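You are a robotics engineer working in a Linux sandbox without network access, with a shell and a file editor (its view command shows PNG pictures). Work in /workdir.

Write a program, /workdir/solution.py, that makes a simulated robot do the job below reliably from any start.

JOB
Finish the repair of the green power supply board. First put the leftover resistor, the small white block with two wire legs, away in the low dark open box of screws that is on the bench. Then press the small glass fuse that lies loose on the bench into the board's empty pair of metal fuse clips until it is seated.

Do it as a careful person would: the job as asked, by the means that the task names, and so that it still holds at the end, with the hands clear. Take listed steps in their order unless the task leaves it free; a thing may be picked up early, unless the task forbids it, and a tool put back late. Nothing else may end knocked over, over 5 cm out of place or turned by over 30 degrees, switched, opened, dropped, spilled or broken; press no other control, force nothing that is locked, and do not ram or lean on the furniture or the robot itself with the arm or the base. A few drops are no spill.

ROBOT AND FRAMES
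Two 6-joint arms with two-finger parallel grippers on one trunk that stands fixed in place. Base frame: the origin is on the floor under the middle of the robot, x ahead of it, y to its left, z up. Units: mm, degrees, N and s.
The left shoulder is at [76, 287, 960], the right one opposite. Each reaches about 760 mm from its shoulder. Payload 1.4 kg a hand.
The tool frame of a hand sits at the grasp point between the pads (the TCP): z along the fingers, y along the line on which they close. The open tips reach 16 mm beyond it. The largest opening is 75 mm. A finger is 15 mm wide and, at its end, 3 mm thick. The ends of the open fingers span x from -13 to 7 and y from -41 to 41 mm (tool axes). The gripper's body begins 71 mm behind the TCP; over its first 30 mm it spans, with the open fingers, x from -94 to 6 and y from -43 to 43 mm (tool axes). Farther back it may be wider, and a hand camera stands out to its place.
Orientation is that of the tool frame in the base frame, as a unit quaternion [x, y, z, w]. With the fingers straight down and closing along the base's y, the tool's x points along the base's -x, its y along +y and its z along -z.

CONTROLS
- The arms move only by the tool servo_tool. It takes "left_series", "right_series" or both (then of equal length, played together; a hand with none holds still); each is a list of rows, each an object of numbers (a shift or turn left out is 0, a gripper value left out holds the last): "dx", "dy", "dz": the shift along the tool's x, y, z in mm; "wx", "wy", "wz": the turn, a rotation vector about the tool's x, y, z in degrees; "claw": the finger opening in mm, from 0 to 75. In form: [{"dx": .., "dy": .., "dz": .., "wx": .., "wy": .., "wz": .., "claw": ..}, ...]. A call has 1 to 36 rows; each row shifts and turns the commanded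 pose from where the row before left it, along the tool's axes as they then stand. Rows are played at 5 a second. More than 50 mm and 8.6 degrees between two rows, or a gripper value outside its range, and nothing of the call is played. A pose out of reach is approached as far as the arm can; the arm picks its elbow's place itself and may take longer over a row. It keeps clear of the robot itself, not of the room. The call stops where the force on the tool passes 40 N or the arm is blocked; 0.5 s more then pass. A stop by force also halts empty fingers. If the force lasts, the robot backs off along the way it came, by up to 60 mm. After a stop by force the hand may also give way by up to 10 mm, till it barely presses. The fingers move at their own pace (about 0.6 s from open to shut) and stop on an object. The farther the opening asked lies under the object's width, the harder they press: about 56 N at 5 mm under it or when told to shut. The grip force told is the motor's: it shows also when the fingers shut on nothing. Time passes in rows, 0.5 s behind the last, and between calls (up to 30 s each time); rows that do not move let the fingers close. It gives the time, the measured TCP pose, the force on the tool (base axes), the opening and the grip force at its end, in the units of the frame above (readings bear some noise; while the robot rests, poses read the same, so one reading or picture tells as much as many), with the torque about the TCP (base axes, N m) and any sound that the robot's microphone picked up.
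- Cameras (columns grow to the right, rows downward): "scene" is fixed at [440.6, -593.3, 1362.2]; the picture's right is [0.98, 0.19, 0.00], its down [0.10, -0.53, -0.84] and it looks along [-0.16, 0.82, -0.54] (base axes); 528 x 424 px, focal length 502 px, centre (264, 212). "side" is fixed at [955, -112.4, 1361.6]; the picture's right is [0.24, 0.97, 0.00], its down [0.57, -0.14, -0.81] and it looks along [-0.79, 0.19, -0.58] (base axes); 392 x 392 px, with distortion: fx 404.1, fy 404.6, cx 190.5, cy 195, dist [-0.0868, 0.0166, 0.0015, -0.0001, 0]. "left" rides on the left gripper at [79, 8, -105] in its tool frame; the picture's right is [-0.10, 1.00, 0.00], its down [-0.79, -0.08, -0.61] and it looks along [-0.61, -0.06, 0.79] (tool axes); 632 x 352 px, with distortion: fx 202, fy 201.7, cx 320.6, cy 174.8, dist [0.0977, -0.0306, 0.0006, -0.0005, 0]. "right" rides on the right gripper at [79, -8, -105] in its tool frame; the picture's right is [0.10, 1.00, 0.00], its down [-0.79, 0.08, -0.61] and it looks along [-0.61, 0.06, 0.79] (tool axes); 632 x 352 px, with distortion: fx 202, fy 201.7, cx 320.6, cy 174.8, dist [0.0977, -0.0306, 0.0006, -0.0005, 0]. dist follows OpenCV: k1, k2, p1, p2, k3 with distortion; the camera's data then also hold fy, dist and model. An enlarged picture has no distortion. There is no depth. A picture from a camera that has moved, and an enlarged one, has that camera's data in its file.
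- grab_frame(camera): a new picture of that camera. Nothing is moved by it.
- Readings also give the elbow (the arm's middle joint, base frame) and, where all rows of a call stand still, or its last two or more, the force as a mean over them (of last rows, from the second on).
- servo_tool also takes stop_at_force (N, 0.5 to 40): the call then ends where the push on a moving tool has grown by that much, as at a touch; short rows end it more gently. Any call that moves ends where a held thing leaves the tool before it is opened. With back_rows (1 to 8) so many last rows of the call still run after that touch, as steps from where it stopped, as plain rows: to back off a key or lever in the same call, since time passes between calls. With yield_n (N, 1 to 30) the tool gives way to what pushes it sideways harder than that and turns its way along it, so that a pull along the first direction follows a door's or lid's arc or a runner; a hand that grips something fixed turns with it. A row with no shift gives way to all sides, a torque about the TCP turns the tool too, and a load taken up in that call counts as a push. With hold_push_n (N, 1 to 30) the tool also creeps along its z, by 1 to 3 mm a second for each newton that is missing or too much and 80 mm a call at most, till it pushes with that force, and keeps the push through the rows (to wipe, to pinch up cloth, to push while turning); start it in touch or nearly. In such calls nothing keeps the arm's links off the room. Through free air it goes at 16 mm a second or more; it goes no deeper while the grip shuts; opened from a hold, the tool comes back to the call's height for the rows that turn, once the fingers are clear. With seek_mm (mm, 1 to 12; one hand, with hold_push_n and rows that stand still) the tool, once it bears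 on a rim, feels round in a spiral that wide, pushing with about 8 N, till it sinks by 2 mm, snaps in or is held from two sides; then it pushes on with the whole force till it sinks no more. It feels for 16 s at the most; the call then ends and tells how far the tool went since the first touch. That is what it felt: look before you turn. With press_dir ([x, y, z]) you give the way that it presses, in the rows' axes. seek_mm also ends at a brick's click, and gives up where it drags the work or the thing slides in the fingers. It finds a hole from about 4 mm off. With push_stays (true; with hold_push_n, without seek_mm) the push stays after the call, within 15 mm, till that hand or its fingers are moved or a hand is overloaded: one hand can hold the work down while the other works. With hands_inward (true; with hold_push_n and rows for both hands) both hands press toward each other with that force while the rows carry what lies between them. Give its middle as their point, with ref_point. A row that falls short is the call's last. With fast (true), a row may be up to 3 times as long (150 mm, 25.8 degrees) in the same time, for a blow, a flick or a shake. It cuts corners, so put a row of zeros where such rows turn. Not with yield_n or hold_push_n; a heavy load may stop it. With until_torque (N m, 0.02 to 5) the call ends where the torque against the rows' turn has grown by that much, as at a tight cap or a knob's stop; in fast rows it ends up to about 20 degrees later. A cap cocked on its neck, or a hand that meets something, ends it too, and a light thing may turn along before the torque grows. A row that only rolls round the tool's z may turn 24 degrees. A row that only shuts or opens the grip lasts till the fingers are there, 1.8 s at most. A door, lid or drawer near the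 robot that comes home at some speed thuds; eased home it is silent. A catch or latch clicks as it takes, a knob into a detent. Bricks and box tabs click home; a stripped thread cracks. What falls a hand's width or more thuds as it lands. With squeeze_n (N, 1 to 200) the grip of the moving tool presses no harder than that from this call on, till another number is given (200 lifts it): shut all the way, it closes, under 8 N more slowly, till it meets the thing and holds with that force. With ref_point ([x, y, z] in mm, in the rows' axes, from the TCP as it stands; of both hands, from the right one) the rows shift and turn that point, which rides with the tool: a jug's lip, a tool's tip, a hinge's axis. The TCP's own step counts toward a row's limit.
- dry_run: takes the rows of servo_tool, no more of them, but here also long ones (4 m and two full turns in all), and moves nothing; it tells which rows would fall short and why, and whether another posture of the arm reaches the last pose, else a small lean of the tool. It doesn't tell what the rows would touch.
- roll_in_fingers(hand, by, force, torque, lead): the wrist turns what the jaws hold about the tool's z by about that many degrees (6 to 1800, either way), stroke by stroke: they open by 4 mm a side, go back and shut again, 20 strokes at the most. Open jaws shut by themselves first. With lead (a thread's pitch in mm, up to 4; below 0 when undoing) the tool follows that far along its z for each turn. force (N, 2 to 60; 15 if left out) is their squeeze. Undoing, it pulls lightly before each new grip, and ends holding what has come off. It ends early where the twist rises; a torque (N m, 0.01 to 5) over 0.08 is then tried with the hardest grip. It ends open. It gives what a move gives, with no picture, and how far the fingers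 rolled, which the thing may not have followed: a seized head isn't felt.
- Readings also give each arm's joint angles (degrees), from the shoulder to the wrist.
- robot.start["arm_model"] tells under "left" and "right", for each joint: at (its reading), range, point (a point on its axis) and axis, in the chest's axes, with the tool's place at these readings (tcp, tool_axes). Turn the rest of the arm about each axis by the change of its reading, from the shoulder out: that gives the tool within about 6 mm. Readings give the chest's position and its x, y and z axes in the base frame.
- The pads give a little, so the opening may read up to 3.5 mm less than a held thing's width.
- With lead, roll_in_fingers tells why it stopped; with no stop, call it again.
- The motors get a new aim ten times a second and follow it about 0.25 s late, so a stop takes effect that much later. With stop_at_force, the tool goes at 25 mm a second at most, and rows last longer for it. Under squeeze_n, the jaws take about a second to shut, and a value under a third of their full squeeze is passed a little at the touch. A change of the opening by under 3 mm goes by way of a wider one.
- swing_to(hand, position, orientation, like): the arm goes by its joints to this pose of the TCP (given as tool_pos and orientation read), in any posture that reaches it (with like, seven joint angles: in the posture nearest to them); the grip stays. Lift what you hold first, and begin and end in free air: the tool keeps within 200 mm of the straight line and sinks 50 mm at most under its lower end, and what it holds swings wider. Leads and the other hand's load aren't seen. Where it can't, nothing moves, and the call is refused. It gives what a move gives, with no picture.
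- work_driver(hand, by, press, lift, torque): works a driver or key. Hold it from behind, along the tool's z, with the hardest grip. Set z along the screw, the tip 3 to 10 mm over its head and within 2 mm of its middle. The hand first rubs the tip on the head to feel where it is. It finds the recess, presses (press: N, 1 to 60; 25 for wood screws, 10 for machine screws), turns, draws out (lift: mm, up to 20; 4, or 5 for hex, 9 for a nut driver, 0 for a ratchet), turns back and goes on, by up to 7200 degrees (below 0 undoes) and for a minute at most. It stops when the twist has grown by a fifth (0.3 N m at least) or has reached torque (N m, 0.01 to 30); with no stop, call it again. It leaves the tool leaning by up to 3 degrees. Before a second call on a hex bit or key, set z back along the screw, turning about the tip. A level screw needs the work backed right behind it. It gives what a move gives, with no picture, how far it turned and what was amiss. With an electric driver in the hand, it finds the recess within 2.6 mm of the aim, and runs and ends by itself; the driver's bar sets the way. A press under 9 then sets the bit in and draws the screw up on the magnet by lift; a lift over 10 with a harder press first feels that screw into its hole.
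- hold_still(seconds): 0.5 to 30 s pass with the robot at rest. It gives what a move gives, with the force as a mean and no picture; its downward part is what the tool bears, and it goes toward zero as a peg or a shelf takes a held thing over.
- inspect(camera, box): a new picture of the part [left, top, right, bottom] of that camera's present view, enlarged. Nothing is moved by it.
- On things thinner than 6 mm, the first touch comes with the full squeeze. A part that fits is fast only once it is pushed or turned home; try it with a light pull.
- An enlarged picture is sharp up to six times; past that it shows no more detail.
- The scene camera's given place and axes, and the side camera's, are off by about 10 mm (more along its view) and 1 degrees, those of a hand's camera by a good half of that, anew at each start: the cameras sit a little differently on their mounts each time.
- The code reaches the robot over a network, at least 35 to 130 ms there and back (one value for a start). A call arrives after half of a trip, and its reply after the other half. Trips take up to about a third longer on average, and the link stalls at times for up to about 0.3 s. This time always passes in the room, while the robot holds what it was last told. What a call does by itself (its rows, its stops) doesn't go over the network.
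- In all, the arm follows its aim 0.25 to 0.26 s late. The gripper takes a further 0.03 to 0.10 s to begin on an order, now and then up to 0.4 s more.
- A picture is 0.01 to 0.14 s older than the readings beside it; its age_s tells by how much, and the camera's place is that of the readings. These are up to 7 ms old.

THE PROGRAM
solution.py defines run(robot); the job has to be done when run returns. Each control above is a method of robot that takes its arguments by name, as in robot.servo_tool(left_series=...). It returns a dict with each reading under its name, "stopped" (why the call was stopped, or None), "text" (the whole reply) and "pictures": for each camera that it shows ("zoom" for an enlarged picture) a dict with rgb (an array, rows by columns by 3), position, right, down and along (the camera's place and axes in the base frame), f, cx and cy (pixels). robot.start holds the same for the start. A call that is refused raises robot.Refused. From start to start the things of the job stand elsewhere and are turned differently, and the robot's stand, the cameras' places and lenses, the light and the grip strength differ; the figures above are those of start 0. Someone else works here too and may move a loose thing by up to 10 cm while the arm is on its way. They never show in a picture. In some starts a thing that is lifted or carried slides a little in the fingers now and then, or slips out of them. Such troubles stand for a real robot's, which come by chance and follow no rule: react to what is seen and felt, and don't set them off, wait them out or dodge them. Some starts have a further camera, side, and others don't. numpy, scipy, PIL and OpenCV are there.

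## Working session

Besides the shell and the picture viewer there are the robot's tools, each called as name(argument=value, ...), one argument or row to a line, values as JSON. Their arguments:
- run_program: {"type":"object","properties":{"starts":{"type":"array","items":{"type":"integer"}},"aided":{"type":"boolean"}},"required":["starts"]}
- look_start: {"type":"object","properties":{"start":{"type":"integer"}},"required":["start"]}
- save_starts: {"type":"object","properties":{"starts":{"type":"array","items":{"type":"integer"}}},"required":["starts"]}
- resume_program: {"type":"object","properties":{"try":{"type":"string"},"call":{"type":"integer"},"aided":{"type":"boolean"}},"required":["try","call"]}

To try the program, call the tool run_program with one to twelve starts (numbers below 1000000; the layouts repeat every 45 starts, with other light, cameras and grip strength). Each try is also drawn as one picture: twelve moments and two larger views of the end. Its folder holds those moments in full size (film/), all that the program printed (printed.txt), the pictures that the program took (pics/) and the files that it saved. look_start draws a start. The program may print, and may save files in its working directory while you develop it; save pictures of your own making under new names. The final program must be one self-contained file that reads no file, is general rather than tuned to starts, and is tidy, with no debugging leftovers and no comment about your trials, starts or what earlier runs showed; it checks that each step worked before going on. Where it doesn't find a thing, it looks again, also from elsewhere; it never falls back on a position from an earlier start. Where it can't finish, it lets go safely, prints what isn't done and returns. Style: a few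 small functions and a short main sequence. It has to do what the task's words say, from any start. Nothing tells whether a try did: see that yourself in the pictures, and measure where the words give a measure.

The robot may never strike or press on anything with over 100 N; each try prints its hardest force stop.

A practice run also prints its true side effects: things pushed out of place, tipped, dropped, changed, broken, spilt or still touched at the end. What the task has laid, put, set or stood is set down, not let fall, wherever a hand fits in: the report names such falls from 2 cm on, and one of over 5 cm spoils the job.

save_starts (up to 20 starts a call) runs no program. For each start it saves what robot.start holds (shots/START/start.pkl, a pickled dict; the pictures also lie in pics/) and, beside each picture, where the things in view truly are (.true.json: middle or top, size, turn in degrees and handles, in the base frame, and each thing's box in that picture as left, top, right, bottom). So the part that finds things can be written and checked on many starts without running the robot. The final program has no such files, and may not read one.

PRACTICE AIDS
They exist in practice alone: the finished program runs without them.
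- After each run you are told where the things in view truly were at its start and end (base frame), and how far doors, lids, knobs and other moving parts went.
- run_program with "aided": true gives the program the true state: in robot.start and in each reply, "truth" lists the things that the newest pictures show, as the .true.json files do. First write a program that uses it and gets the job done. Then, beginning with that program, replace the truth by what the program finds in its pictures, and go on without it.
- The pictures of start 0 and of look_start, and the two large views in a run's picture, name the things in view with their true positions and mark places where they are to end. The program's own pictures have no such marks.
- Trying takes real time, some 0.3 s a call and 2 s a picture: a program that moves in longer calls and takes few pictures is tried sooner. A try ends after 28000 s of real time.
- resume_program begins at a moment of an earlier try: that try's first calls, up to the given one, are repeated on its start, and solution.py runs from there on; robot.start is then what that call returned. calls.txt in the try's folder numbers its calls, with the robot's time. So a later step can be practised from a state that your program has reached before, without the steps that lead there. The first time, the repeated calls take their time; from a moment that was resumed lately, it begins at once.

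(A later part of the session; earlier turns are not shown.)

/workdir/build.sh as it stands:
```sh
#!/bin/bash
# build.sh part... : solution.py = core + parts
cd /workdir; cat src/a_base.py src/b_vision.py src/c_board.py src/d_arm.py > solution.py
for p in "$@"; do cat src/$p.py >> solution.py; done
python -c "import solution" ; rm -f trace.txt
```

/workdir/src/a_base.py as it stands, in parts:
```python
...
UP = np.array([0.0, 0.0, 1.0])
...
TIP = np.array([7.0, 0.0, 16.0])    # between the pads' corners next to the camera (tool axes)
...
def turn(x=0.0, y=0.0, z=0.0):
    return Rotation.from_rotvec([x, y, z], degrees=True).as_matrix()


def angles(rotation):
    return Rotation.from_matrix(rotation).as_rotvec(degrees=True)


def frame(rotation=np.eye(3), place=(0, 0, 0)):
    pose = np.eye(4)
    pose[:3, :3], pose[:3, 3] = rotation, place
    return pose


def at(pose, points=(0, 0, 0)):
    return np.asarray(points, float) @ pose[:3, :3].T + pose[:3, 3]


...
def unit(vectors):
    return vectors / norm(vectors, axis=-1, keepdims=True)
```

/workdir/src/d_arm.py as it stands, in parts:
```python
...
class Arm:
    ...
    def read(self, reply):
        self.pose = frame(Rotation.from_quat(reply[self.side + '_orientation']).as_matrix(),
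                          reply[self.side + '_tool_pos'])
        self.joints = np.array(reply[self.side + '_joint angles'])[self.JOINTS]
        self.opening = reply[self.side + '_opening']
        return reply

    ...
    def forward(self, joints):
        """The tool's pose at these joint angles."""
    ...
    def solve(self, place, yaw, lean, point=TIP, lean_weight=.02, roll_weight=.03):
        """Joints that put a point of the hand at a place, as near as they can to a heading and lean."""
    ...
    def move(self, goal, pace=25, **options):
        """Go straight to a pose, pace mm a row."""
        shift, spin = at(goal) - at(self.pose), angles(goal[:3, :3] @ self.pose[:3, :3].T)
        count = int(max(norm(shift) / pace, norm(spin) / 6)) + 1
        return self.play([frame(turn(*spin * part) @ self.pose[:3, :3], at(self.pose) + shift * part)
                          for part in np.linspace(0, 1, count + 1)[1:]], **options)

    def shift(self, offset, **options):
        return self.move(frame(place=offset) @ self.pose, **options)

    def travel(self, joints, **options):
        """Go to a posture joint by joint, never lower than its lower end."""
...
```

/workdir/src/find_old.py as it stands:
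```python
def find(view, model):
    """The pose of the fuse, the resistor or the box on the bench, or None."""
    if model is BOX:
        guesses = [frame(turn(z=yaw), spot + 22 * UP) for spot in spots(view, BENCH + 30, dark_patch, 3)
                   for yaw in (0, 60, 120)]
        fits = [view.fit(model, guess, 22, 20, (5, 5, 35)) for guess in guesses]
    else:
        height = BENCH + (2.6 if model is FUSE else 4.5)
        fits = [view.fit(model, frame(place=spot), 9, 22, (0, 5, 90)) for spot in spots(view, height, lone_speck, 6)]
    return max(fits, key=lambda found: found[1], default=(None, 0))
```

```bash
cd /workdir; ls runs; ls runs/013_start0; cat runs/013_start0/trace.txt | cut -c1-260; cat show.py; cat tv.py; cat table.py
```

```text
003_start3
004_start0
005_start27
006_start0
007_start0
008_start11
009_start0
010_start1
010_start11
010_start25
010_start3
010_start31
010_start4
010_start5
010_start7
010_start8
010_start9
011_start0
012_start0
013_start0
calls.txt
film
film.png
log.pkl
pics
printed.txt
solution.py
trace.txt
  play t2.6 l 10 d [  7.2 287.   -6.8] got [  9.2 289.7  -6. ] tip [ 251.9  402.8 1000.8] F [ 3.  -0.5  1.8] w 75.0 None   
  play t6.0 r 14 d [ 154.4 -359.5 -122.6] got [ 154.3 -358.9 -119.2] tip [ 409.9 -429.5  888.4] F [-8.9  4.  -2.8] w 55.1 55   
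  look 0 calibrate_right [ 409.9 -429.5  888.4] 5
cal 0.8815163740412714 [-9.3  2.8  7.6]
  play t8.6 r 9 d [-22.7 259.9  82.8] got [-20.8 261.3  79.6] tip [ 391.8 -168.5  966.8] F [ 0.4 -0.3 -0.9] w 75.0 75   
  look 1 locate_right [ 440. -170.  780.] 2
  look 2 locate_right [ 452.  -169.   782.6] 6
cand [ 439.9 -176.3  802.6] -94.28206084486256 0.45645645526136447
  look 3 board_find_right [470. -40. 815.] 1.5
  look 4 board_find_right [462. -84. 815.] 3.5
board [462. -84. 815.] [511.6 -51.8 821.6] 37.46227563039187 30 [-1.6 -2.5 -0. ]
  play t12.0 r 11 d [ 44.   -7.5 -93.5] got [ 44.1  -9.1 -85.3] tip [ 440.2 -177.9  880.8] F [3.2 0.8 2. ] w 15.8 16   
  look 5 run_right [ 439.9 -176.3  802.6] 4
fuse [ 443.1 -184.9  792.8] 88.73075366611289 0.56 tool [45.5 -3.2 94.9]
  play t13.3 r 3 d [  4.1  -9.8 -65.1] got [  5.4 -10.  -67.1] tip [ 444.5 -188.   813.2] F [-0.6  0.2  2.3] w 15.8 None   
  look 6 run_right [ 443.1 -184.9  792.8] 6
fuse [ 442.3 -190.5  793.2] 89.17901835017449 0.44 tool [17.4  1.4 33.7]
  play t14.3 r 1 d [  0.1  -5.2 -15. ] got [ -3.2  -4.3 -18.3] tip [ 438.7 -192.4  795.3] F [-2.1  0.3  0.5] w 15.8 None   
  look 7 run_right [ 442.3 -190.5  793.2] 6
fuse [ 441.7 -192.9  792.7] 89.66356714952332 0.40 tool [ 8.3 -4.  17.9]
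  play t15.2 r 1 d [ 3.2 -3.7  2.8] got [ 3.5 -3.  -2.3] tip [ 441.8 -195.4  793. ] F [-2.1  1.2 -0.5] w 15.8 None   
  look 8 run_right [ 441.7 -192.9  792.7] 6
fuse [ 442.2 -193.3  792.8] 89.60759332671529 0.42 tool [ 4.9 -1.5 16.8]
  play t16.3 r 1 d [ 1.  -1.   0.3] got [ 2.3 -2.   1.5] tip [ 443.6 -197.4  794.4] F [ 7.7  0.8 -1.4] w 15.8 None   
  play t18.2 r 7 d [0. 0. 0.] got [  3.9   0.  -12. ] tip [ 447.9 -197.4  782.4] F [-1.  -0.6  1.8] w 15.8 None {'hold_push_n': 3, 'press_dir': [0.34476621922034034, -0.058918381666278, 0.9368377011982059]}  
  look 9 run_right [ 442.2 -193.3  792.8] 6
down [ 437.6 -194.8  790.2] 0.34 tool [2.2 9.8 9.4]
  play t20.5 r 6 d [0. 0. 0.] got [-1.4 -0.3  0.3] tip [ 445.5 -197.4  782.3] F [-0.1  0.4  2.9] w 0.0 0 {'squeeze_n': 20}  
  look 10 run_right [ 437.6 -194.8  790.2] 6
  play t21.5 r 2 d [ 0.  0. 25.] got [-4.6 -1.5 13.5] tip [ 439.8 -199.1  795.7] F [-0.2  1.6 -1.7] w 0.0 None   
  look 11 inhand_right [ 440.  -196.   798.2] 6
held [ 4.8 -3.8 16.1] [ 53.5   0.5 -20.4] 0.26 ([442.0, -180.0, 783.0], -88.0, 45) 34.8
  play t23.2 r 4 d [ 0.  0. 90.] got [ 1.3  0.1 90.5] tip [ 440.2 -198.8  886.1] F [-1.4  0.3 -2.5] w 0.0 None   
[((array([28.4, 47.7, 58.2, 52.4, 86.6, -8.4]), np.float64(4.131339172126996e-13)), np.float64(37.46227563039187)), ((array([  7.2,  70.6,  63.3,  83. ,   7. , 113. ]), np.float64(28.149685187816367)), np.float64(217.46227563039187))]
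  play t25.3 r 7 d [ 70.7 146.3   0.6] got [ 73.7 146.4  11.9] tip [514.9 -51.6 897.9] F [-11.2  -6.6  -2.9] w 0.0 None   
  look 12 see_right [498.2 -34.3 821. ] 2.2
board n 28 fuse@board [ 12.2 -19.6  79.3] [-57.3  -0.1   0.8] tip [ 10.1 -15.9  78.6] tilt [-2.6 -1.5]
  play t26.6 r 3 d [-19.    9.7 -52. ] got [-18.5   8.  -63. ] tip [495.6 -43.7 834.8] F [6.6 3.1 1.3] w 0.0 None   
  look 13 see_right [487.3 -25.3 818.4] 2.2
board n 22 fuse@board [ 1.9 -2.  15.4] [-57.2   0.7   3.3] tip [-0.2  1.8 14.8] tilt [-2.7 -1.6]
  look 14 inhand_right [499.4 -45.2 835.3] 6
held [ 5.7 -2.1 16.5] [ 53.4   2.2 -20.7] 0.26 ([442.0, -180.0, 783.0], -88.0, 45) 35.5
  play t27.7 r 1 d [-1.3 -0.6 -0.8] got [-1.3 -0.3  1. ] tip [494.4 -43.6 835.6] F [10.9  4.8 -0.9] w 0.0 None   
  look 15 see_right [484.1 -26.8 819.7] 2.2
board n 22 fuse@board [ 0.1  0.1 14.9] [-57.2   2.4   2.2] tip [-1.3  2.3 14.9] tilt [-2.7 -1.7]
  look 16 inhand_right [496.7 -44.8 835.3] 6
held [ 5.2 -2.6 16.3] [ 52.7   2.4 -22.3] 0.24 ([442.0, -180.0, 783.0], -88.0, 45) 35.2
  play t29.9 r 7 d [0. 0. 0.] got [ 3.   2.  -9.6] tip [497.  -41.8 825.3] F [2.8 1.6 2.5] w 0.0 None {'hold_push_n': 4, 'press_dir': [0.3766971868172071, 0.0018233284903890641, 0.9263346614033284]}  
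  look 17 see_right [484.  -27.1 820.3] 2.2
board n 19 fuse@board [ 3.8 -0.8  6. ] [-57.2   2.6   2.5] tip [2.  1.9 5.6] tilt [-2.5 -1.7]
  look 18 inhand_right [499.7 -42.8 825.6] 6
held [ 5.9 -4.3 16.8] [ 54.1   2.6 -18.8] 0.30 ([442.0, -180.0, 783.0], -88.0, 45) 34.8
  play t32.1 r 7 d [0. 0. 0.] got [ 0.1  0.  -1.1] tip [497.  -41.8 824.1] F [4.  2.5 8.3] w 0.0 None {'hold_push_n': 10, 'press_dir': [0.3971447704721612, 0.004116511014725401, 0.9177467437281815]}  
  look 19 see_right [483.2 -26.8 819.4] 2.2
board n 19 fuse@board [ 3.4 -2.4  5.2] [-57.2   2.7  -1.5] tip [2.  1.9 5.6] tilt [-2.5 -1.7]
  look 20 inhand_right [500.7 -44.2 823.9] 6
held [ 6.  -1.7 16.8] [ 53.6   0.2 -20.1] 0.29 ([442.0, -180.0, 783.0], -88.0, 45) 35.0
  play t33.6 r 3 d [0. 0. 0.] got [ 2.  -1.1 -4.7] tip [499.3 -42.7 819.4] F [1.1 0.1 5.6] w 10.0 9   
  look 21 see_right [483.5 -26.6 818.4] 2.2
board n 18 fuse@board [ 4.  -3.   0.1] [-57.3   0.7  -0.4] tip [ 2.8 -1.3  0.4] tilt [-2.5 -1.8]
  look 22 run_right [496.2 -43.  818.9] 6
([442.0, -180.0, 783.0], -88.0, 45)
  play t34.6 r 1 d [ 0.  0. 20.] got [-5.5 -4.1  2. ] tip [493.3 -46.7 821.4] F [-3.5 -3.  -1.4] w 10.0 None   
  play t36.1 r 3 d [0. 0. 0.] got [-0.1  0.5  0. ] tip [493.2 -46.2 821.4] F [-2.4 -1.2 -1.5] w 13.9 14   
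  look 23 see_right [482.8 -25.6 818.9] 2.2
board n 21 fuse@board [-2.9 -1.2  1.1] [-57.3   0.8   1.3] tip [-4.   0.5  1.4] tilt [-2.6 -1.7]
  look 24 run_right [496.6 -43.7 819.9] 6
([442.0, -180.0, 783.0], -88.0, 45)
  play t38.0 r 3 d [0. 0. 0.] got [ 0.2 -0.7  0.4] tip [493.3 -46.5 821.5] F [-1.6 -0.2  0. ] w 6.1 0   
  play t38.9 r 1 d [2.8 2.5 9.4] got [-0.7  1.   2.4] tip [492.4 -45.6 823.9] F [-8.9 -5.8 -4.9] w 6.1 None   
  look 25 see_right [483.2 -26.3 819.9] 2.2
board n 20 fuse@board [-2.9 -1.6  1.2] [-57.3  -0.3   1.9] tip [-4.1  0.1  1.6] tilt [-3.5 -0.4]
  play t39.8 r 1 d [2.8 2.3 9.6] got [0.5 1.  4.8] tip [492.6 -44.6 829.2] F [-9.7 -6.3 -5.2] w 6.1 None   
  look 26 see_right [482.7 -25.4 822.3] 2.2
board n 20 fuse@board [-3.  -1.3  1.1] [-57.2  -0.5   2.9] tip [-4.2  0.3  1.7] tilt [-5.1  1.8]
  play t40.6 r 1 d [2.7 2.5 9.5] got [2.3 0.4 8.6] tip [494.5 -44.  837.8] F [-4.4 -3.6 -6.2] w 6.1 None   
  look 27 see_right [482.9 -24.5 826.1] 2.2
board n 0 fuse@board [-0.8 -2.7  9.4] [-57.2  -0.5   3.2] tip [-2.  -1.1 10. ] tilt [-5.1  1.8]
  play t41.5 r 1 d [0.9 2.1 1.1] got [1.8 1.7 1.7] tip [495.9 -42.3 839.4] F [-7.  -4.9 -5.4] w 6.1 None   
  look 28 see_right [482.9 -24.5 826.1] 2.2
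board n 6 fuse@board [-5.5 -4.   5.6] [-57.2   2.4   1.9] tip [-6.7 -2.4  6.2] tilt [-4.5  3.4]
  play t42.3 r 1 d [3.3 6.4 4.7] got [2.9 4.9 4.9] tip [498.9 -37.  843.9] F [-12.6  -8.   -7.3] w 6.3 None   
  look 29 see_right [486.2 -19.3 830.6] 2.2
board n 0 fuse@board [-0.  -2.5 10.7] [-57.2   2.3   1.9] tip [-1.2 -0.8 11.2] tilt [-4.5  3.4]
  play t43.2 r 1 d [ 0.4  1.4 -0.2] got [0.8 0.5 0.4] tip [499.7 -36.4 844.3] F [-6.2 -5.  -4. ] w 6.3 None   
  look 30 see_right [486.2 -19.3 830.6] 2.2
board n 0 fuse@board [ 0.6 -2.5 10.8] [-57.2   2.3   2. ] tip [-0.5 -0.8 11.4] tilt [-4.5  3.4]
  play t45.3 r 7 d [0. 0. 0.] got [ 3.8  2.2 -7.3] tip [503.4 -34.1 836.8] F [ 0.8 -0.3 -0.6] w 6.1 None {'hold_push_n': 4, 'press_dir': [0.3441964433746845, 0.012185337764507198, 0.9388185798714167]}  
  look 31 see_right [486.2 -19.3 830.6] 2.2
board n 7 fuse@board [-11.   -1.8   6. ] [-57.3   1.9   1.3] tip [-12.2  -0.1   6.6] tilt [-5.2  4.1]
  look 32 run_right [513.2 -26.4 830.5] 6
([442.0, -180.0, 783.0], -88.0, 45)
  play t47.4 r 7 d [0. 0. 0.] got [  3.4   2.3 -14.4] tip [507.2 -31.5 822.1] F [ 2.6 -0.4  1.5] w 6.1 None {'hold_push_n': 10, 'press_dir': [0.35999645164500854, 0.014451310749276773, 0.932841741358432]}  
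  look 33 see_right [499.5  -9.4 828. ] 2.2
board n 0 fuse@board [-7.1 -0.9 -8.9] [-57.3   2.1   0.2] tip [-8.2  0.8 -8.4] tilt [-5.2  4.1]
  look 34 run_right [513.2 -26.4 830.5] 6
([442.0, -180.0, 783.0], -88.0, 45)
  play t49.5 r 7 d [0. 0. 0.] got [ 0.2 -0.1 -1.7] tip [507.5 -31.5 820.1] F [ 0.9 -1.2 11.6] w 6.1 None {'hold_push_n': 18, 'press_dir': [0.376250921606656, 0.016817251560600904, 0.9263651677605812]}  
  look 35 see_right [499.5  -9.4 828. ] 2.2
board n 5 fuse@board [-0.2  1.8 -1.9] [-57.1  -4.    1.5] tip [-1.5  3.3 -1.4] tilt [-5.7  1.7]
  look 36 run_right [510.1 -33.3 821.5] 6
([442.0, -180.0, 783.0], -88.0, 45)
  play t50.6 r 2 d [ 0.  0. 25.] got [-0.1 -0.4  1.7] tip [507.1 -31.7 821.4] F [-9.6 -7.  -0.9] w 6.1 None   
  play t52.0 r 3 d [0. 0. 0.] got [ 1.5  1.6 -0.2] tip [508.6 -30.  821.2] F [-4.2 -2.6 -0.1] w 20.1 20   
  look 37 see_right [498.2 -14.8 819.8] 2.2
board n 22 fuse@board [-0.4 -1.1  1.1] [-57.3  -0.1   1.1] tip [-1.6  0.6  1.4] tilt [-2.5 -1.9]
  look 38 run_right [510.  -29.2 819.7] 6
([442.0, -180.0, 783.0], -88.0, 45)
  play t53.1 r 2 d [ 0.  0. 40.] got [-0.3 -0.5 25.9] tip [507.8 -30.4 846.9] F [ 3.7  3.1 -1.8] w 20.2 None   
import sys,pickle,re,numpy as np
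from mont import mont
L=pickle.load(open(sys.argv[1]+'/log.pkl','rb'))
S=[(i,l) for i,l in enumerate(L) if 'pic' in l and re.search(sys.argv[2],l['tag'])]
mont([np.ascontiguousarray(l['pic']['rgb'][...,::-1]) for i,l in S],int(sys.argv[3]),'v/a.png',float(sys.argv[4]) if len(sys.argv)>4 else 1,[f"{i} {l['tag']}" for i,l in S])
import pickle,glob,re,sys,time
exec(open('src/a_base.py').read());exec(open('src/b_vision.py').read());exec(open('src/c_board.py').read());exec(open('src/find_old.py').read())
from mont import mont
np.set_printoptions(precision=1,suppress=True,linewidth=200)
def campose(pic): return frame(Rotation.from_matrix(np.c_[pic['right'],pic['down'],pic['along']]).as_matrix(),pic['position'])
def tr(l,n):
    for t in l['truth'] or []:
        if t['name']==n: return t
def draw(v,model,pose,k=1):
    im=cv2.resize(v.rgb[...,::-1].astype(np.uint8),None,fx=k,fy=k,interpolation=cv2.INTER_CUBIC).copy()
    if pose is None: return im,(0,0)
    pts,b,d=model;R=pose[:3,:3]
    if model is FUSE or model is BARE_FUSE:
        ax=R[:,0];t=v.eye-at(pose);ax=ax*np.sign(ax@t);ac=unit(np.cross(t,ax));R=np.c_[ax,ac,np.cross(ax,ac)]
    n=len(b);P=(pts[:n]+pts[n:])/2
    if model is BOX: P=pts[:n][::5]
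    else: P=P[d>=0]
    u=np.c_[P@R.T+at(pose),np.ones(len(P))]@v.matrix.T;u=(u[:,:2]/u[:,2:]+.5)*k-.5
    for x,y in u: cv2.circle(im,(int(x*16),int(y*16)),16,(0,0,255),-1,cv2.LINE_AA,4)
    return im,u.mean(0)
def crop(im,c,w,h):
    x=int(np.clip(c[0]-w/2,0,im.shape[1]-w));y=int(np.clip(c[1]-h/2,0,im.shape[0]-h));return im[y:y+h,x:x+w]
def logs(pat,tag):
    for d in sorted(glob.glob(pat),key=lambda s:int(s.split('start')[-1])):
        for i,l in enumerate(pickle.load(open(d+'/log.pkl','rb'))):
            if 'pic' in l and re.search(tag,l['tag']): yield d.split('start')[-1]+':'+str(i),l
if __name__=='__main__':
    model,name={'f':(FUSE,'glass fuse'),'r':(RESISTOR,'power resistor'),'b':(BOX,'box of wood screws')}[sys.argv[1]]
    ims=[];lab=[]
    for s,l in logs('runs/010_*',sys.argv[2]):
        v=View(l['pic'],campose(l['pic']));t0=time.time();p,m=find(v,model);t=tr(l,name)
        e=None if t is None or p is None else (at(p)-t['centre'],round((heading(p)-t['yaw']+90)%180-90))
        print(s,l['tag'],'%.2f'%m,e,'%.1fs'%(time.time()-t0))
        if model is BOX: ims.append(cv2.resize(draw(v,model,p,1)[0],None,fx=.6,fy=.6))
        else: ims.append(crop(*draw(v,model,p,2 if model is FUSE else 1),190,240))
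        lab.append(s+' %.2f'%m)
    mont(ims,5 if model is BOX else 10,'v/a.png',1,lab)
import json,glob,pickle,os
import numpy as np
for s in sorted(int(x) for x in os.listdir('shots')):
    th={}
    for f in glob.glob(f'shots/{s}/pics/*.true.json'):
        c=f.split('_')[-1].split('.')[0]
        for t in json.load(open(f))['things']:
            e=th.setdefault(t['name'],dict(t,seen=''))
            if 'box' in t: e['seen']+=c[0] if c!='side' else 'd'
    st=pickle.load(open(f'shots/{s}/start.pkl','rb'))
    o=f'{s:3d} '
    for n in ['power resistor','box of wood screws','power supply board','glass fuse']:
        t=th.get(n)
        if t is None: o+=' NONE |'; continue
        o+='%4d %4d %4d y%4d %s %-4s|'%(*t['centre'],t['yaw'],'x'.join(str(int(v)) for v in t['size']),''.join(sorted(t['seen'])))
    print(o, [k for k in ('scene','side') if k in st.get('pictures',st)], set(th)-{'power resistor','box of wood screws','power supply board','glass fuse','fan rotor','board wire'})
```

```bash
cd /workdir; cat > src/x3.py <<'EOF'
def run(robot):
    D=[]
    class Rec:
        def __getattr__(s,n): return getattr(robot,n)
        def servo_tool(s,**k):
            r=robot.servo_tool(**k);D.append((k,{a:b for a,b in r.items() if a!='pictures'},TAG[0]));return r
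    A=Arm(Rec(),'right')
    if A.pose[2,3]<950: A.shift((-60,0,70))
    rng=np.random.default_rng(1)
    for P,yaw,lean in (((440,-180,900.),90,22),((520,-40,920.),20,22)):
        TAG[0]='go';A.travel(A.solve(np.array(P),yaw,lean)[0],claw=20)
        rad=unit(np.array([P[0]-60,P[1]+300,0.]));tan=np.cross(UP,rad)
        for name,d in (('z',-UP),('r',rad),('t',tan)):
            TAG[0]=name
            for s in [1]*8+[-1]*12+[1]*4:
                A.shift(d*s*(2.5 if name=='z' else 1.5))
        TAG[0]='rand'
        for k in range(25):
            A.move(frame(turn(*rng.normal(0,1.5,3))@A.pose[:3,:3],at(A.pose)+rng.normal(0,5,3)+.15*(P-at(A.pose,TIP))))
    pickle.dump((dict((a,b) for a,b in robot.start.items() if a!='pictures'),D),open('dyn.pkl','wb'))
EOF
./build.sh hooks x3
```

```text
(no output)
```

run_program(
  starts=[0,3,7],
)

```text
start 0: the program ran to its end; ended at 153 s after 196 calls; force stops 0; side effects: none; picture: runs/014_start0/film.png
truly, at the start (base frame, mm): power resistor middle [359.0, 149.0, 784.0], turned 105.0 degrees; box of wood screws middle [457.0, 226.0, 806.0], turned -160.0 degrees; power supply board middle [459.0, -29.0, 813.0], turned 40.0 degrees; fan rotor middle [455.0, -25.0, 797.0], turned to -0.0 degrees (shut 0.0, open 360.0); glass fuse middle [440.0, -180.0, 783.0], turned -90.0 degrees; board wire middle [563.0, -7.0, 792.0]; board wire middle [565.0, -16.0, 792.0]
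truly, at the end (base frame, mm): power resistor middle [359.0, 149.0, 784.0], turned 105.0 degrees; box of wood screws middle [457.0, 226.0, 806.0], turned -160.0 degrees; power supply board middle [459.0, -29.0, 813.0], turned 40.0 degrees; board wire middle [565.0, -16.0, 792.0]; board wire middle [563.0, -7.0, 792.0]; fan rotor middle [455.0, -25.0, 797.0], turned to -0.0 degrees (shut 0.0, open 360.0); glass fuse middle [440.0, -180.0, 783.0], turned -90.0 degrees; air gun hose middle [727.0, -106.0, 811.0]; iron cord middle [752.0, -211.0, 788.0]; air flow knob middle [834.0, -11.0, 848.0], turned to 135.0 degrees (shut 0.0, open 270.0); iron heat knob middle [851.0, -58.0, 848.0], turned to 0.0 degrees (shut 0.0, open 270.0); iron switch middle [850.0, -26.0, 809.0], turned to -12.0 degrees (shut -12.0, open 12.0); alcohol spray bottle trigger middle [899.0, -200.0, 960.0], turned to -0.0 degrees (shut 0.0, open 20.0); hot air gun middle [950.0, -87.0, 896.0], turned 21.0 degrees; test probe middle [891.0, 133.0, 787.0], turned 11.0 degrees; right bench drawer middle [531.0, -375.0, 666.0], slid to 0.0 (shut 0.0, open 300.0)
truly, parts that move: fan rotor turns from 0 (shut) to 360 (open) degrees: -0 at the start, -0 to -0 on the way, -0 at the end; right bench drawer slides from 0 (shut) to 300 (open) mm: 0 at the start, 0 to 0 on the way, 0 at the end; air flow knob turns from 0 (shut) to 270 (open) degrees: 135 at the start, 135 to 135 on the way, 135 at the end; iron heat knob turns from 0 (shut) to 270 (open) degrees: 0 at the start, 0 to 0 on the way, 0 at the end; iron switch turns from -12 (shut) to 12 (open) degrees: -12 at the start, -12 to -12 on the way, -12 at the end; alcohol spray bottle trigger turns from 0 (shut) to 20 (open) degrees: -0 at the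 start, -0 to -0 on the way, -0 at the end

start 3: the program ran to its end; ended at 161 s after 197 calls; force stops 0; side effects: none; picture: runs/014_start3/film.png
truly, at the start (base frame, mm): power resistor middle [394.0, 272.0, 784.0], turned 31.0 degrees; box of wood screws middle [539.0, 266.0, 806.0], turned 171.0 degrees; power supply board middle [440.0, 13.0, 813.0], turned 146.0 degrees; glass fuse middle [440.0, -130.0, 783.0], turned -90.0 degrees; right bench drawer middle [531.0, -325.0, 666.0], slid to 0.0 (shut 0.0, open 300.0); board wire middle [388.0, 106.0, 792.0]; board wire middle [396.0, 111.0, 792.0]; fan rotor middle [436.0, 8.0, 797.0], turned to -0.0 degrees (shut 0.0, open 360.0); mobile phone middle [740.0, -425.0, 784.0], turned -165.0 degrees; iron cord middle [752.0, -161.0, 788.0]; air gun hose middle [727.0, -56.0, 811.0]
truly, at the end (base frame, mm): power resistor middle [394.0, 272.0, 784.0], turned 31.0 degrees; box of wood screws middle [539.0, 266.0, 806.0], turned 171.0 degrees; power supply board middle [440.0, 13.0, 813.0], turned 146.0 degrees; fan rotor middle [436.0, 8.0, 797.0], turned to -0.0 degrees (shut 0.0, open 360.0); glass fuse middle [440.0, -130.0, 783.0], turned -90.0 degrees; air gun hose middle [727.0, -56.0, 811.0]; board wire middle [396.0, 111.0, 792.0]; board wire middle [388.0, 106.0, 792.0]; iron cord middle [752.0, -161.0, 788.0]; air heat knob middle [816.0, 86.0, 848.0], turned to 0.0 degrees (shut 0.0, open 270.0); air flow knob middle [834.0, 39.0, 848.0], turned to 135.0 degrees (shut 0.0, open 270.0); iron heat knob middle [851.0, -7.0, 848.0], turned to 0.0 degrees (shut 0.0, open 270.0); air switch middle [836.0, 61.0, 809.0], turned to -12.0 degrees (shut -12.0, open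 12.0); alcohol spray bottle trigger middle [899.0, -150.0, 960.0], turned to -0.0 degrees (shut 0.0, open 20.0); charging plug middle [719.0, -348.0, 784.0], turned -165.0 degrees; right bench drawer middle [531.0, -325.0, 666.0], slid to 0.0 (shut 0.0, open 300.0)
truly, parts that move: right bench drawer slides from 0 (shut) to 300 (open) mm: 0 at the start, 0 to 0 on the way, 0 at the end; fan rotor turns from 0 (shut) to 360 (open) degrees: -0 at the start, -0 to -0 on the way, -0 at the end; iron heat knob turns from 0 (shut) to 270 (open) degrees: 0 at the start, 0 to 0 on the way, 0 at the end; air flow knob turns from 0 (shut) to 270 (open) degrees: 135 at the start, 135 to 135 on the way, 135 at the end; air heat knob turns from 0 (shut) to 270 (open) degrees: 0 at the start, 0 to 0 on the way, 0 at the end; air switch turns from -12 (shut) to 12 (open) degrees: -12 at the start, -12 to -12 on the way, -12 at the end; iron switch turns from -12 (shut) to 12 (open) degrees: -12 at the start, -12 to -12 on the way, -12 at the end; alcohol spray bottle trigger turns from 0 (shut) to 20 (open) degrees: -0 at the start, -0 to -0 on the way, -0 at the end

start 7: the program ran to its end; ended at 157 s after 196 calls; force stops 0; side effects: none; picture: runs/014_start7/film.png
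truly, at the start (base frame, mm): power resistor middle [325.0, 159.0, 784.0], turned -170.0 degrees; box of wood screws middle [365.0, 267.0, 806.0], turned 169.0 degrees; power supply board middle [475.0, -9.0, 813.0], turned 112.0 degrees; fan rotor middle [469.0, -11.0, 797.0], turned to -0.0 degrees (shut 0.0, open 360.0); board wire middle [485.0, 97.0, 792.0]; board wire middle [494.0, 96.0, 792.0]; left bench drawer middle [481.0, 335.0, 666.0], slid to 0.0 (shut 0.0, open 300.0)
truly, at the end (base frame, mm): power resistor middle [325.0, 159.0, 784.0], turned -170.0 degrees; box of wood screws middle [365.0, 267.0, 806.0], turned 169.0 degrees; power supply board middle [475.0, -9.0, 813.0], turned 112.0 degrees; fan rotor middle [469.0, -11.0, 797.0], turned to -0.0 degrees (shut 0.0, open 360.0); air gun hose middle [677.0, -106.0, 811.0]; board wire middle [494.0, 96.0, 792.0]; board wire middle [485.0, 97.0, 792.0]; air heat knob middle [766.0, 36.0, 848.0], turned to 0.0 degrees (shut 0.0, open 270.0); air flow knob middle [784.0, -11.0, 848.0], turned to 135.0 degrees (shut 0.0, open 270.0); iron cord middle [702.0, -211.0, 788.0]; iron switch middle [800.0, -26.0, 809.0], turned to -12.0 degrees (shut -12.0, open 12.0); alcohol spray bottle trigger middle [849.0, -200.0, 960.0], turned to -0.0 degrees (shut 0.0, open 20.0); hot air gun middle [900.0, -87.0, 896.0], turned 21.0 degrees; test probe middle [841.0, 133.0, 787.0], turned 11.0 degrees; rework station middle [909.0, 7.0, 859.0], turned -70.0 degrees; alcohol spray bottle middle [880.0, -200.0, 892.0], turned 0.0 degrees
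truly, parts that move: fan rotor turns from 0 (shut) to 360 (open) degrees: -0 at the start, -0 to -0 on the way, -0 at the end; left bench drawer slides from 0 (shut) to 300 (open) mm: 0 at the start, 0 to 0 on the way, 0 at the end; right bench drawer slides from 0 (shut) to 300 (open) mm: 0 at the start, 0 to 0 on the way, 0 at the end; air flow knob turns from 0 (shut) to 270 (open) degrees: 135 at the start, 135 to 135 on the way, 135 at the end; air heat knob turns from 0 (shut) to 270 (open) degrees: 0 at the start, 0 to 0 on the way, 0 at the end; alcohol spray bottle trigger turns from 0 (shut) to 20 (open) degrees: -0 at the start, -0 to -0 on the way, -0 at the end; iron switch turns from -12 (shut) to 12 (open) degrees: -12 at the start, -12 to -12 on the way, -12 at the end
```

```bash
cd /workdir; cat > dyn.py <<'EOF'
import pickle,sys
exec(open('src/a_base.py').read());exec(open('src/d_arm.py').read())
np.set_printoptions(precision=2,suppress=True,linewidth=220)
def load(run,side='right'):
    st,D=pickle.load(open(run+'/dyn.pkl','rb'))
    A=Arm.__new__(Arm);A.side=side;A.model={k:np.array(v,float) for k,v in st['arm_model'][side].items()};A.chest=np.array(st['chest position'])
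    A.read(st);cmd=A.pose.copy();out=[]
    def jac(q):
        P=A.forward(q);J=np.zeros((6,6))
        for i in range(6):
            Q=A.forward(q+np.eye(6)[i]*.01);J[:,i]=np.r_[at(Q)-at(P),angles(Q[:3,:3]@P[:3,:3].T)]/.01
        return J
    def ik(P,q):
        for _ in range(5):
            Q=A.forward(q);q=q+np.linalg.solve(jac(q),np.r_[at(P)-at(Q),angles(P[:3,:3]@Q[:3,:3].T)])
        return q
    for k,r,tag in D:
        for row in k[side+'_series']:
            cmd=cmd@frame(turn(row['wx'],row['wy'],row['wz']),(row['dx'],row['dy'],row['dz']))
        A.read(r);J=jac(A.joints)
        W=np.r_[r[side+'_ft_force'],r[side+'_torque']]
        tau=-(J[:3].T*57.3/1000@W[:3]+J[3:].T@W[3:])
        out.append(dict(tag=tag,cmd=cmd,pose=A.pose,q=A.joints,qm=ik(A.pose,A.joints),qc=ik(cmd,A.joints),tau=tau,W=W,J=J))
    return out
if __name__=='__main__':
    o=load(sys.argv[1])
    for e in o[int(sys.argv[2]):int(sys.argv[3])]:
        print(e['tag'][:2],'cmd-x',np.round(at(e['cmd'])-at(e['pose']),1),'q',e['qm'],'lag',e['qc']-e['qm'],'tau',e['tau'])
EOF
python dyn.py runs/014_start0 0 74
```

```text
go cmd-x [ 0.9 -0.7 -3.7] q [ 14.89  25.41  85.84  62.55  69.16 -73.8 ] lag [-0.3   0.54  0.09 -0.24 -0.42 -0.51] tau [-0.23  0.08  0.26  0.15  0.   -0.01]
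z cmd-x [-0.3 -1.  -5.5] q [ 14.89  25.47  85.93  62.15  69.16 -73.84] lag [-0.29  0.56  0.45 -0.38 -0.42 -0.47] tau [-0.59  0.15  0.3   0.18  0.19  0.01]
z cmd-x [-1.2 -1.  -6.1] q [ 14.87  25.58  86.22  61.6   69.21 -73.83] lag [-0.27  0.54  0.61 -0.37 -0.46 -0.48] tau [-0.18  0.57  0.19 -0.21  0.08 -0.09]
z cmd-x [-1.  -0.9 -6.4] q [ 14.87  25.58  86.72  61.1   69.2  -73.83] lag [-0.27  0.63  0.56 -0.4  -0.46 -0.47] tau [ 0.1   0.28  0.24  0.01 -0.08 -0.03]
z cmd-x [-1.2 -1.1 -6.4] q [ 14.89  25.72  87.09  60.58  69.21 -73.81] lag [-0.29  0.58  0.63 -0.41 -0.46 -0.49] tau [-0.14  0.63  0.62  0.16  0.05 -0.03]
z cmd-x [-0.8 -0.8 -6. ] q [ 14.86  25.72  87.75  59.92  69.2  -73.84] lag [-0.26  0.67  0.41 -0.29 -0.46 -0.46] tau [-0.2   0.57  0.22 -0.17  0.09 -0.13]
z cmd-x [-1.8 -1.1 -6.2] q [ 14.87  26.18  87.61  59.77  69.16 -73.86] lag [-0.26  0.32  0.98 -0.67 -0.41 -0.43] tau [-0.09  0.75  0.47 -0.07  0.03 -0.08]
z cmd-x [-0.8 -0.7 -5.8] q [ 14.85  26.06  88.45  59.06  69.16 -73.88] lag [-0.24  0.54  0.55 -0.49 -0.41 -0.41] tau [-0.34  0.58  0.66  0.24  0.16  0.  ]
z cmd-x [-1.2 -0.8 -6.1] q [ 14.85  26.25  88.69  58.63  69.16 -73.88] lag [-0.23  0.47  0.73 -0.59 -0.41 -0.41] tau [-0.38  0.67  0.45 -0.05  0.17 -0.06]
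z cmd-x [-1.1 -0.7 -3.8] q [ 14.84  26.21  88.69  58.67  69.16 -73.9 ] lag [-0.23  0.39  0.31 -0.1  -0.41 -0.4 ] tau [-0.46  0.07 -0.52 -0.54  0.17 -0.17]
z cmd-x [ 0.1 -0.4 -1.4] q [ 14.82  26.08  88.85  58.78  69.12 -73.77] lag [-0.21  0.41 -0.27  0.32 -0.37 -0.53] tau [-0.26 -0.41 -0.98 -0.67  0.04 -0.15]
z cmd-x [1.1 0.  0.5] q [ 14.81  26.17  88.55  59.36  69.18 -73.85] lag [-0.21  0.22 -0.39  0.27 -0.44 -0.45] tau [-0.3  -0.75 -2.79 -2.16  0.02 -0.4 ]
z cmd-x [1.3 0.2 0.9] q [ 14.77  26.19  88.05  60.03  69.14 -73.92] lag [-0.17  0.1  -0.31  0.12 -0.39 -0.38] tau [-0.44 -0.69 -1.2  -0.69  0.1  -0.19]
z cmd-x [1.3 0.1 1.4] q [ 14.79  26.11  87.7   60.45  69.14 -73.91] lag [-0.19  0.08 -0.39  0.23 -0.39 -0.4 ] tau [-0.83 -1.24 -2.46 -1.53  0.23 -0.35]
z cmd-x [ 1.6 -0.5  2.3] q [ 14.87  26.16  87.25  60.98  69.1  -73.85] lag [-0.27 -0.07 -0.38  0.24 -0.36 -0.46] tau [-0.29 -1.36 -2.46 -1.45 -0.04 -0.21]
z cmd-x [ 1.3 -0.   2.6] q [ 14.84  26.04  86.91  61.38  69.22 -73.79] lag [-0.24 -0.04 -0.48  0.37 -0.47 -0.52] tau [-0.84 -0.78 -1.42 -0.85  0.22 -0.16]
z cmd-x [ 1.5 -0.   3.6] q [ 14.83  26.1   86.48  61.93  69.17 -73.83] lag [-0.23 -0.18 -0.5   0.36 -0.43 -0.48] tau [-0.05 -0.24 -0.86 -0.68 -0.02 -0.16]
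z cmd-x [2.1 0.2 5.1] q [ 14.78  26.07  86.29  62.31  69.11 -73.82] lag [-0.19 -0.24 -0.76  0.52 -0.37 -0.49] tau [-0.27 -1.14 -1.22 -0.4   0.   -0.05]
z cmd-x [2.2 0.1 5.3] q [ 14.8   25.98  85.9   62.82  69.11 -73.97] lag [-0.21 -0.22 -0.82  0.54 -0.36 -0.35] tau [-0.15 -0.8  -0.96 -0.37 -0.02 -0.03]
z cmd-x [1.8 0.4 5.3] q [ 14.74  25.97  85.33  63.38  69.11 -73.86] lag [-0.15 -0.3  -0.72  0.52 -0.36 -0.46] tau [-0.45 -0.71 -0.8  -0.3   0.12 -0.08]
z cmd-x [1.5 0.2 5.2] q [ 14.74  26.11  84.53  64.2   69.07 -73.89] lag [-0.16 -0.5  -0.39  0.24 -0.32 -0.43] tau [-0.04 -0.84 -0.66 -0.1  -0.11  0.03]
z cmd-x [ 1.6 -0.   3. ] q [ 14.77  26.13  84.57  64.16  69.06 -74.03] lag [-0.19 -0.45  0.03 -0.26 -0.32 -0.29] tau [ 0.2   0.11  0.37  0.26 -0.06  0.03]
z cmd-x [0.4 0.1 0.4] q [ 14.73  25.98  84.78  63.69  69.09 -74.  ] lag [-0.14 -0.23  0.29 -0.33 -0.34 -0.32] tau [-0.19  0.11  0.7   0.59  0.04  0.11]
z cmd-x [ 0.2  0.3 -0.1] q [ 14.69  26.07  85.1   63.29  69.08 -74.04] lag [-0.1  -0.24  0.43 -0.46 -0.34 -0.28] tau [ 0.11  0.66  1.29  0.81 -0.03  0.12]
z cmd-x [ 0.2  0.4 -0.1] q [ 14.69  25.99  85.8   62.51  69.13 -74.01] lag [-0.1  -0.08  0.19 -0.22 -0.38 -0.31] tau [-0.    0.48  1.06  0.68 -0.01  0.07]
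r cmd-x [1.4 0.7 0.1] q [ 14.71  26.07  85.72  62.49  69.13 -73.99] lag [-0.11  0.18 -0.24 -0.05 -0.38 -0.31] tau [-0.46 -0.03 -0.79 -0.75  0.14 -0.14]
r cmd-x [ 2.6  1.1 -0.3] q [ 14.72  26.11  85.58  62.6   69.13 -73.98] lag [-0.1   0.48 -0.59 -0.   -0.38 -0.31] tau [-0.63 -0.68 -1.99 -1.5   0.17 -0.31]
r cmd-x [ 1.1  0.7 -1.9] q [ 14.74  26.34  84.9   62.64  69.16 -74.05] lag [-0.11  0.59 -0.41  0.11 -0.41 -0.22] tau [-0.42 -0.37 -1.46 -1.17  0.13 -0.23]
r cmd-x [ 0.7  0.7 -0.9] q [ 14.78  26.73  84.54  62.53  69.26 -74.  ] lag [-0.14  0.54 -0.56  0.39 -0.51 -0.26] tau [-0.29 -0.54 -1.53 -1.1   0.05 -0.19]
r cmd-x [ 0.9  0.7 -1.4] q [ 14.77  26.93  84.14  62.63  69.2  -73.99] lag [-0.11  0.68 -0.66  0.45 -0.45 -0.26] tau [-0.24 -0.63 -1.69 -1.25  0.01 -0.24]
r cmd-x [ 0.6  1.1 -2.2] q [ 14.74  27.39  83.27  63.16  69.26 -74.04] lag [-0.08  0.56 -0.3   0.08 -0.5  -0.2 ] tau [-0.49 -1.01 -2.36 -1.65  0.07 -0.31]
r cmd-x [ 0.4  0.6 -1.5] q [ 14.72  27.69  83.04  62.95  69.05 -74.03] lag [-0.04  0.61 -0.58  0.45 -0.29 -0.2 ] tau [-0.23 -0.78 -2.35 -1.8  -0.03 -0.34]
r cmd-x [ 0.6  0.7 -2.6] q [ 14.73  27.97  82.36  63.34  69.05 -74.02] lag [-0.04  0.67 -0.43  0.23 -0.29 -0.2 ] tau [-0.04 -0.79 -1.78 -1.23 -0.09 -0.18]
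r cmd-x [-1.   0.1 -2.7] q [ 14.78  27.93  82.39  63.27  69.15 -73.96] lag [-0.1   0.37  0.06  0.13 -0.4  -0.27] tau [-0.29 -0.16 -0.71 -0.59  0.03 -0.08]
r cmd-x [-2.3 -0.4 -2.7] q [ 14.8   27.91  82.4   63.27  69.15 -73.94] lag [-0.13  0.04  0.57 -0.04 -0.4  -0.3 ] tau [ 0.37  0.3   0.55  0.33 -0.17  0.05]
r cmd-x [-1.3  0.  -0.2] q [ 14.73  27.96  82.87  63.35  69.08 -73.95] lag [-0.08 -0.35  0.61 -0.27 -0.33 -0.3 ] tau [ 0.48  0.5   1.52  1.17 -0.16  0.22]
r cmd-x [-0.2  0.5  2.6] q [ 14.76  27.87  83.62  63.15  69.22 -73.93] lag [-0.12 -0.6   0.36 -0.23 -0.47 -0.34] tau [ 0.3   0.61  2.4   1.93 -0.08  0.3 ]
r cmd-x [-0.3 -0.1  3.5] q [ 14.75  27.83  83.91  63.13  69.06 -74.05] lag [-0.13 -0.9   0.58 -0.38 -0.31 -0.23] tau [ 0.07  0.34  1.32  1.04 -0.07  0.21]
r cmd-x [-0.5 -0.   3.3] q [ 14.73  27.53  84.31  63.04  69.06 -74.08] lag [-0.11 -0.94  0.69 -0.45 -0.31 -0.21] tau [ 0.3   0.6   1.78  1.34 -0.13  0.22]
r cmd-x [-0.8  0.4  2.8] q [ 14.64  27.23  84.65  63.01  69.06 -74.  ] lag [-0.04 -0.97  0.85 -0.58 -0.31 -0.3 ] tau [ 0.28  0.92  2.47  1.78 -0.09  0.29]
r cmd-x [-0.1  0.5  3.3] q [ 14.64  26.73  85.5   62.66  69.06 -74.  ] lag [-0.05 -0.81  0.49 -0.38 -0.31 -0.31] tau [ 0.15  0.7   1.6   1.08 -0.07  0.15]
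r cmd-x [0.2 0.5 3.2] q [ 14.65  26.33  86.06  62.51  69.07 -74.07] lag [-0.07 -0.75  0.43 -0.39 -0.32 -0.25] tau [ 0.19  0.37  1.29  0.98 -0.07  0.13]
r cmd-x [-0.9  0.1  3.9] q [ 14.65  26.29  86.3   62.31  69.07 -74.08] lag [-0.08 -1.04  0.68 -0.34 -0.32 -0.26] tau [ 0.09  0.6   1.91  1.42 -0.    0.24]
r cmd-x [-0.5  0.4  3.2] q [ 14.62  25.82  86.84  62.26  69.07 -74.11] lag [-0.06 -0.9   0.63 -0.44 -0.32 -0.24] tau [ 0.17  0.73  1.85  1.29 -0.05  0.18]
r cmd-x [-0.2  0.2  2.7] q [ 14.64  25.41  87.31  62.18  69.07 -74.09] lag [-0.1  -0.83  0.64 -0.51 -0.33 -0.28] tau [ 0.34  0.45  1.37  1.03 -0.14  0.16]
r cmd-x [1.2 0.8 2.8] q [ 14.63  25.41  87.34  62.16  69.07 -74.1 ] lag [-0.07 -0.5   0.13 -0.34 -0.32 -0.25] tau [-0.01 -0.29  0.34  0.48 -0.02  0.04]
r cmd-x [2.7 1.2 2.9] q [ 14.62  25.41  87.36  62.12  69.05 -74.02] lag [-0.05 -0.16 -0.38 -0.15 -0.31 -0.32] tau [-0.47 -0.34 -0.43 -0.23  0.14 -0.07]
r cmd-x [2.4 1.2 1.3] q [ 14.65  25.35  87.07  62.05  69.1  -74.  ] lag [-0.06  0.23 -0.58  0.07 -0.35 -0.32] tau [-0.02 -0.22 -0.63 -0.49 -0.04 -0.12]
r cmd-x [ 1.7  1.1 -0.3] q [ 14.6   25.44  86.6   62.08  69.01 -74.06] lag [-0.01  0.47 -0.6   0.19 -0.26 -0.25] tau [ 0.06 -1.03 -2.19 -1.46 -0.14 -0.29]
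t cmd-x [ 1.4  1.9 -0.6] q [ 14.73  25.53  86.39  62.26  69.08 -73.95] lag [ 0.08  0.34 -0.33 -0.09 -0.31 -0.13] tau [-0.42 -0.41 -1.13 -0.84  0.06 -0.15]
t cmd-x [ 1.1  2.2 -0.6] q [ 14.89  25.53  86.39  62.24  69.07 -74.03] lag [ 0.14  0.3  -0.27 -0.18 -0.28  0.18] tau [-0.31 -0.49 -1.16 -0.79  0.04 -0.12]
t cmd-x [ 0.9  3.1 -0.7] q [ 14.97  25.51  86.4   62.21  69.09 -73.86] lag [ 0.28  0.29 -0.22 -0.25 -0.28  0.24] tau [-0.05 -0.52 -1.05 -0.68 -0.1  -0.04]
t cmd-x [ 1.2  3.2 -0.7] q [ 15.16  25.45  86.49  62.16  69.01 -73.66] lag [ 0.31  0.3  -0.26 -0.31 -0.18  0.29] tau [-0.26 -0.66 -1.36 -0.88  0.02 -0.14]
t cmd-x [ 1.2  3.3 -0.5] q [ 15.36  25.43  86.57  62.03  69.03 -73.45] lag [ 0.33  0.29 -0.29 -0.27 -0.17  0.31] tau [-0.03 -0.55 -1.25 -0.85 -0.07 -0.14]
t cmd-x [ 1.4  2.8 -0.8] q [ 15.67  25.44  86.49  62.07  69.11 -73.05] lag [ 0.24  0.25 -0.15 -0.42 -0.23  0.14] tau [-0.22 -0.37 -0.9  -0.66  0.02 -0.1 ]
t cmd-x [ 1.1  2.7 -0.8] q [ 15.9   25.47  86.45  61.99  69.14 -72.81] lag [ 0.22  0.18 -0.05 -0.44 -0.23  0.13] tau [ 0.17 -0.03 -0.22 -0.22 -0.11 -0.02]
t cmd-x [ 0.7  2.3 -1. ] q [ 16.13  25.45  86.44  61.83  69.11 -72.54] lag [ 0.21  0.17  0.   -0.37 -0.17  0.09] tau [ 0.19 -0.14  0.01  0.07 -0.14  0.02]
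t cmd-x [ 0.9  1.4 -1. ] q [ 16.01  25.53  86.32  61.96  68.99 -72.67] lag [ 0.11  0.12  0.07 -0.41 -0.09 -0.01] tau [-0.24 -0.16 -0.1  -0.    0.05  0.03]
t cmd-x [ 1.3  0.6 -1. ] q [ 15.94  25.37  86.56  61.74  69.05 -72.64] lag [-0.03  0.32 -0.22 -0.09 -0.17 -0.27] tau [-0.13 -0.05  0.08  0.11  0.06 -0.  ]
t cmd-x [ 1.2 -0.  -0.9] q [ 15.8   25.47  86.44  61.78  69.05 -72.62] lag [-0.11  0.25 -0.16 -0.03 -0.19 -0.52] tau [-0.59  0.43  0.42  0.07  0.3  -0.06]
t cmd-x [ 1.6 -0.7 -0.8] q [ 15.72  25.53  86.36  61.97  69.08 -72.89] lag [-0.25  0.23 -0.13 -0.11 -0.25 -0.49] tau [-0.22  0.1  -0.08 -0.16  0.07 -0.09]
t cmd-x [ 1.3 -0.5 -0.7] q [ 15.47  25.48  86.45  61.85  69.1  -73.13] lag [-0.22  0.31 -0.28  0.11 -0.29 -0.48] tau [ 0.16 -0.27 -0.62 -0.46 -0.09 -0.13]
t cmd-x [ 0.9 -0.4 -0.9] q [ 15.25  25.43  86.48  61.8   69.12 -73.34] lag [-0.22  0.4  -0.37  0.27 -0.33 -0.5 ] tau [-0.31 -0.5  -0.82 -0.48  0.09 -0.1 ]
t cmd-x [ 0.9 -0.5 -0.8] q [ 15.04  25.49  86.42  61.88  69.1  -73.56] lag [-0.23  0.39 -0.37  0.29 -0.33 -0.52] tau [-0.7  -0.26 -0.96 -0.72  0.23 -0.16]
t cmd-x [ 0.6 -0.2 -0.7] q [ 14.75  25.51  86.43  61.86  69.01 -73.85] lag [-0.16  0.42 -0.44  0.42 -0.27 -0.46] tau [-0.48 -1.   -2.63 -1.9   0.09 -0.36]
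t cmd-x [ 0.8 -0.5 -0.7] q [ 14.57  25.5   86.44  61.94  68.98 -74.13] lag [-0.19  0.47 -0.52  0.44 -0.25 -0.42] tau [-0.36 -0.62 -1.22 -0.78  0.09 -0.2 ]
t cmd-x [ 1.1  0.2 -0.8] q [ 14.33  25.49  86.41  62.1   69.12 -74.31] lag [-0.18  0.52 -0.56  0.39 -0.42 -0.47] tau [-0.3  -1.   -2.   -1.26  0.   -0.24]
t cmd-x [ 0.2 -0.3 -2.3] q [ 14.18  25.54  86.    62.36  69.15 -74.45] lag [-0.24  0.52 -0.21  0.24 -0.47 -0.56] tau [-0.32 -0.63 -1.58 -1.12  0.06 -0.25]
t cmd-x [-0.1  0.2 -1.9] q [ 13.87  25.65  85.92  62.44  69.12 -74.78] lag [-0.15  0.46 -0.21  0.26 -0.46 -0.46] tau [-0.46 -0.65 -1.95 -1.45  0.06 -0.25]
t cmd-x [-0.5  0.8 -2. ] q [ 14.    25.66  85.89  62.42  69.13 -74.64] lag [-0.06  0.4  -0.1   0.18 -0.45 -0.37] tau [-0.06  0.04 -0.48 -0.49 -0.04 -0.1 ]
t cmd-x [-0.9  1.3 -2.2] q [ 14.13  25.69  85.8   62.46  69.13 -74.68] lag [ 0.03  0.32  0.05  0.03 -0.43 -0.1 ] tau [-0.11 -0.11 -0.79 -0.69 -0.06 -0.1 ]
t cmd-x [-1.2  2.2 -2.2] q [ 14.2   25.66  85.84  62.42  69.14 -74.59] lag [ 0.17  0.3   0.08 -0.03 -0.42  0.05] tau [ 0.06 -0.06 -0.81 -0.76 -0.09 -0.11]
t cmd-x [-0.8  2.7 -2.3] q [ 14.36  25.68  85.79  62.56  69.12 -74.46] lag [ 0.24  0.24  0.19 -0.28 -0.37  0.14] tau [-0.03 -0.38 -1.01 -0.7  -0.09 -0.08]
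ra cmd-x [-1.4  1.4 -0.4] q [ 15.04  25.69  85.78  63.47  68.18 -74.23] lag [ 0.14  0.05  0.04  0.14 -0.24  0.09] tau [-0.34 -0.45 -1.02 -0.64  0.01 -0.09]
```

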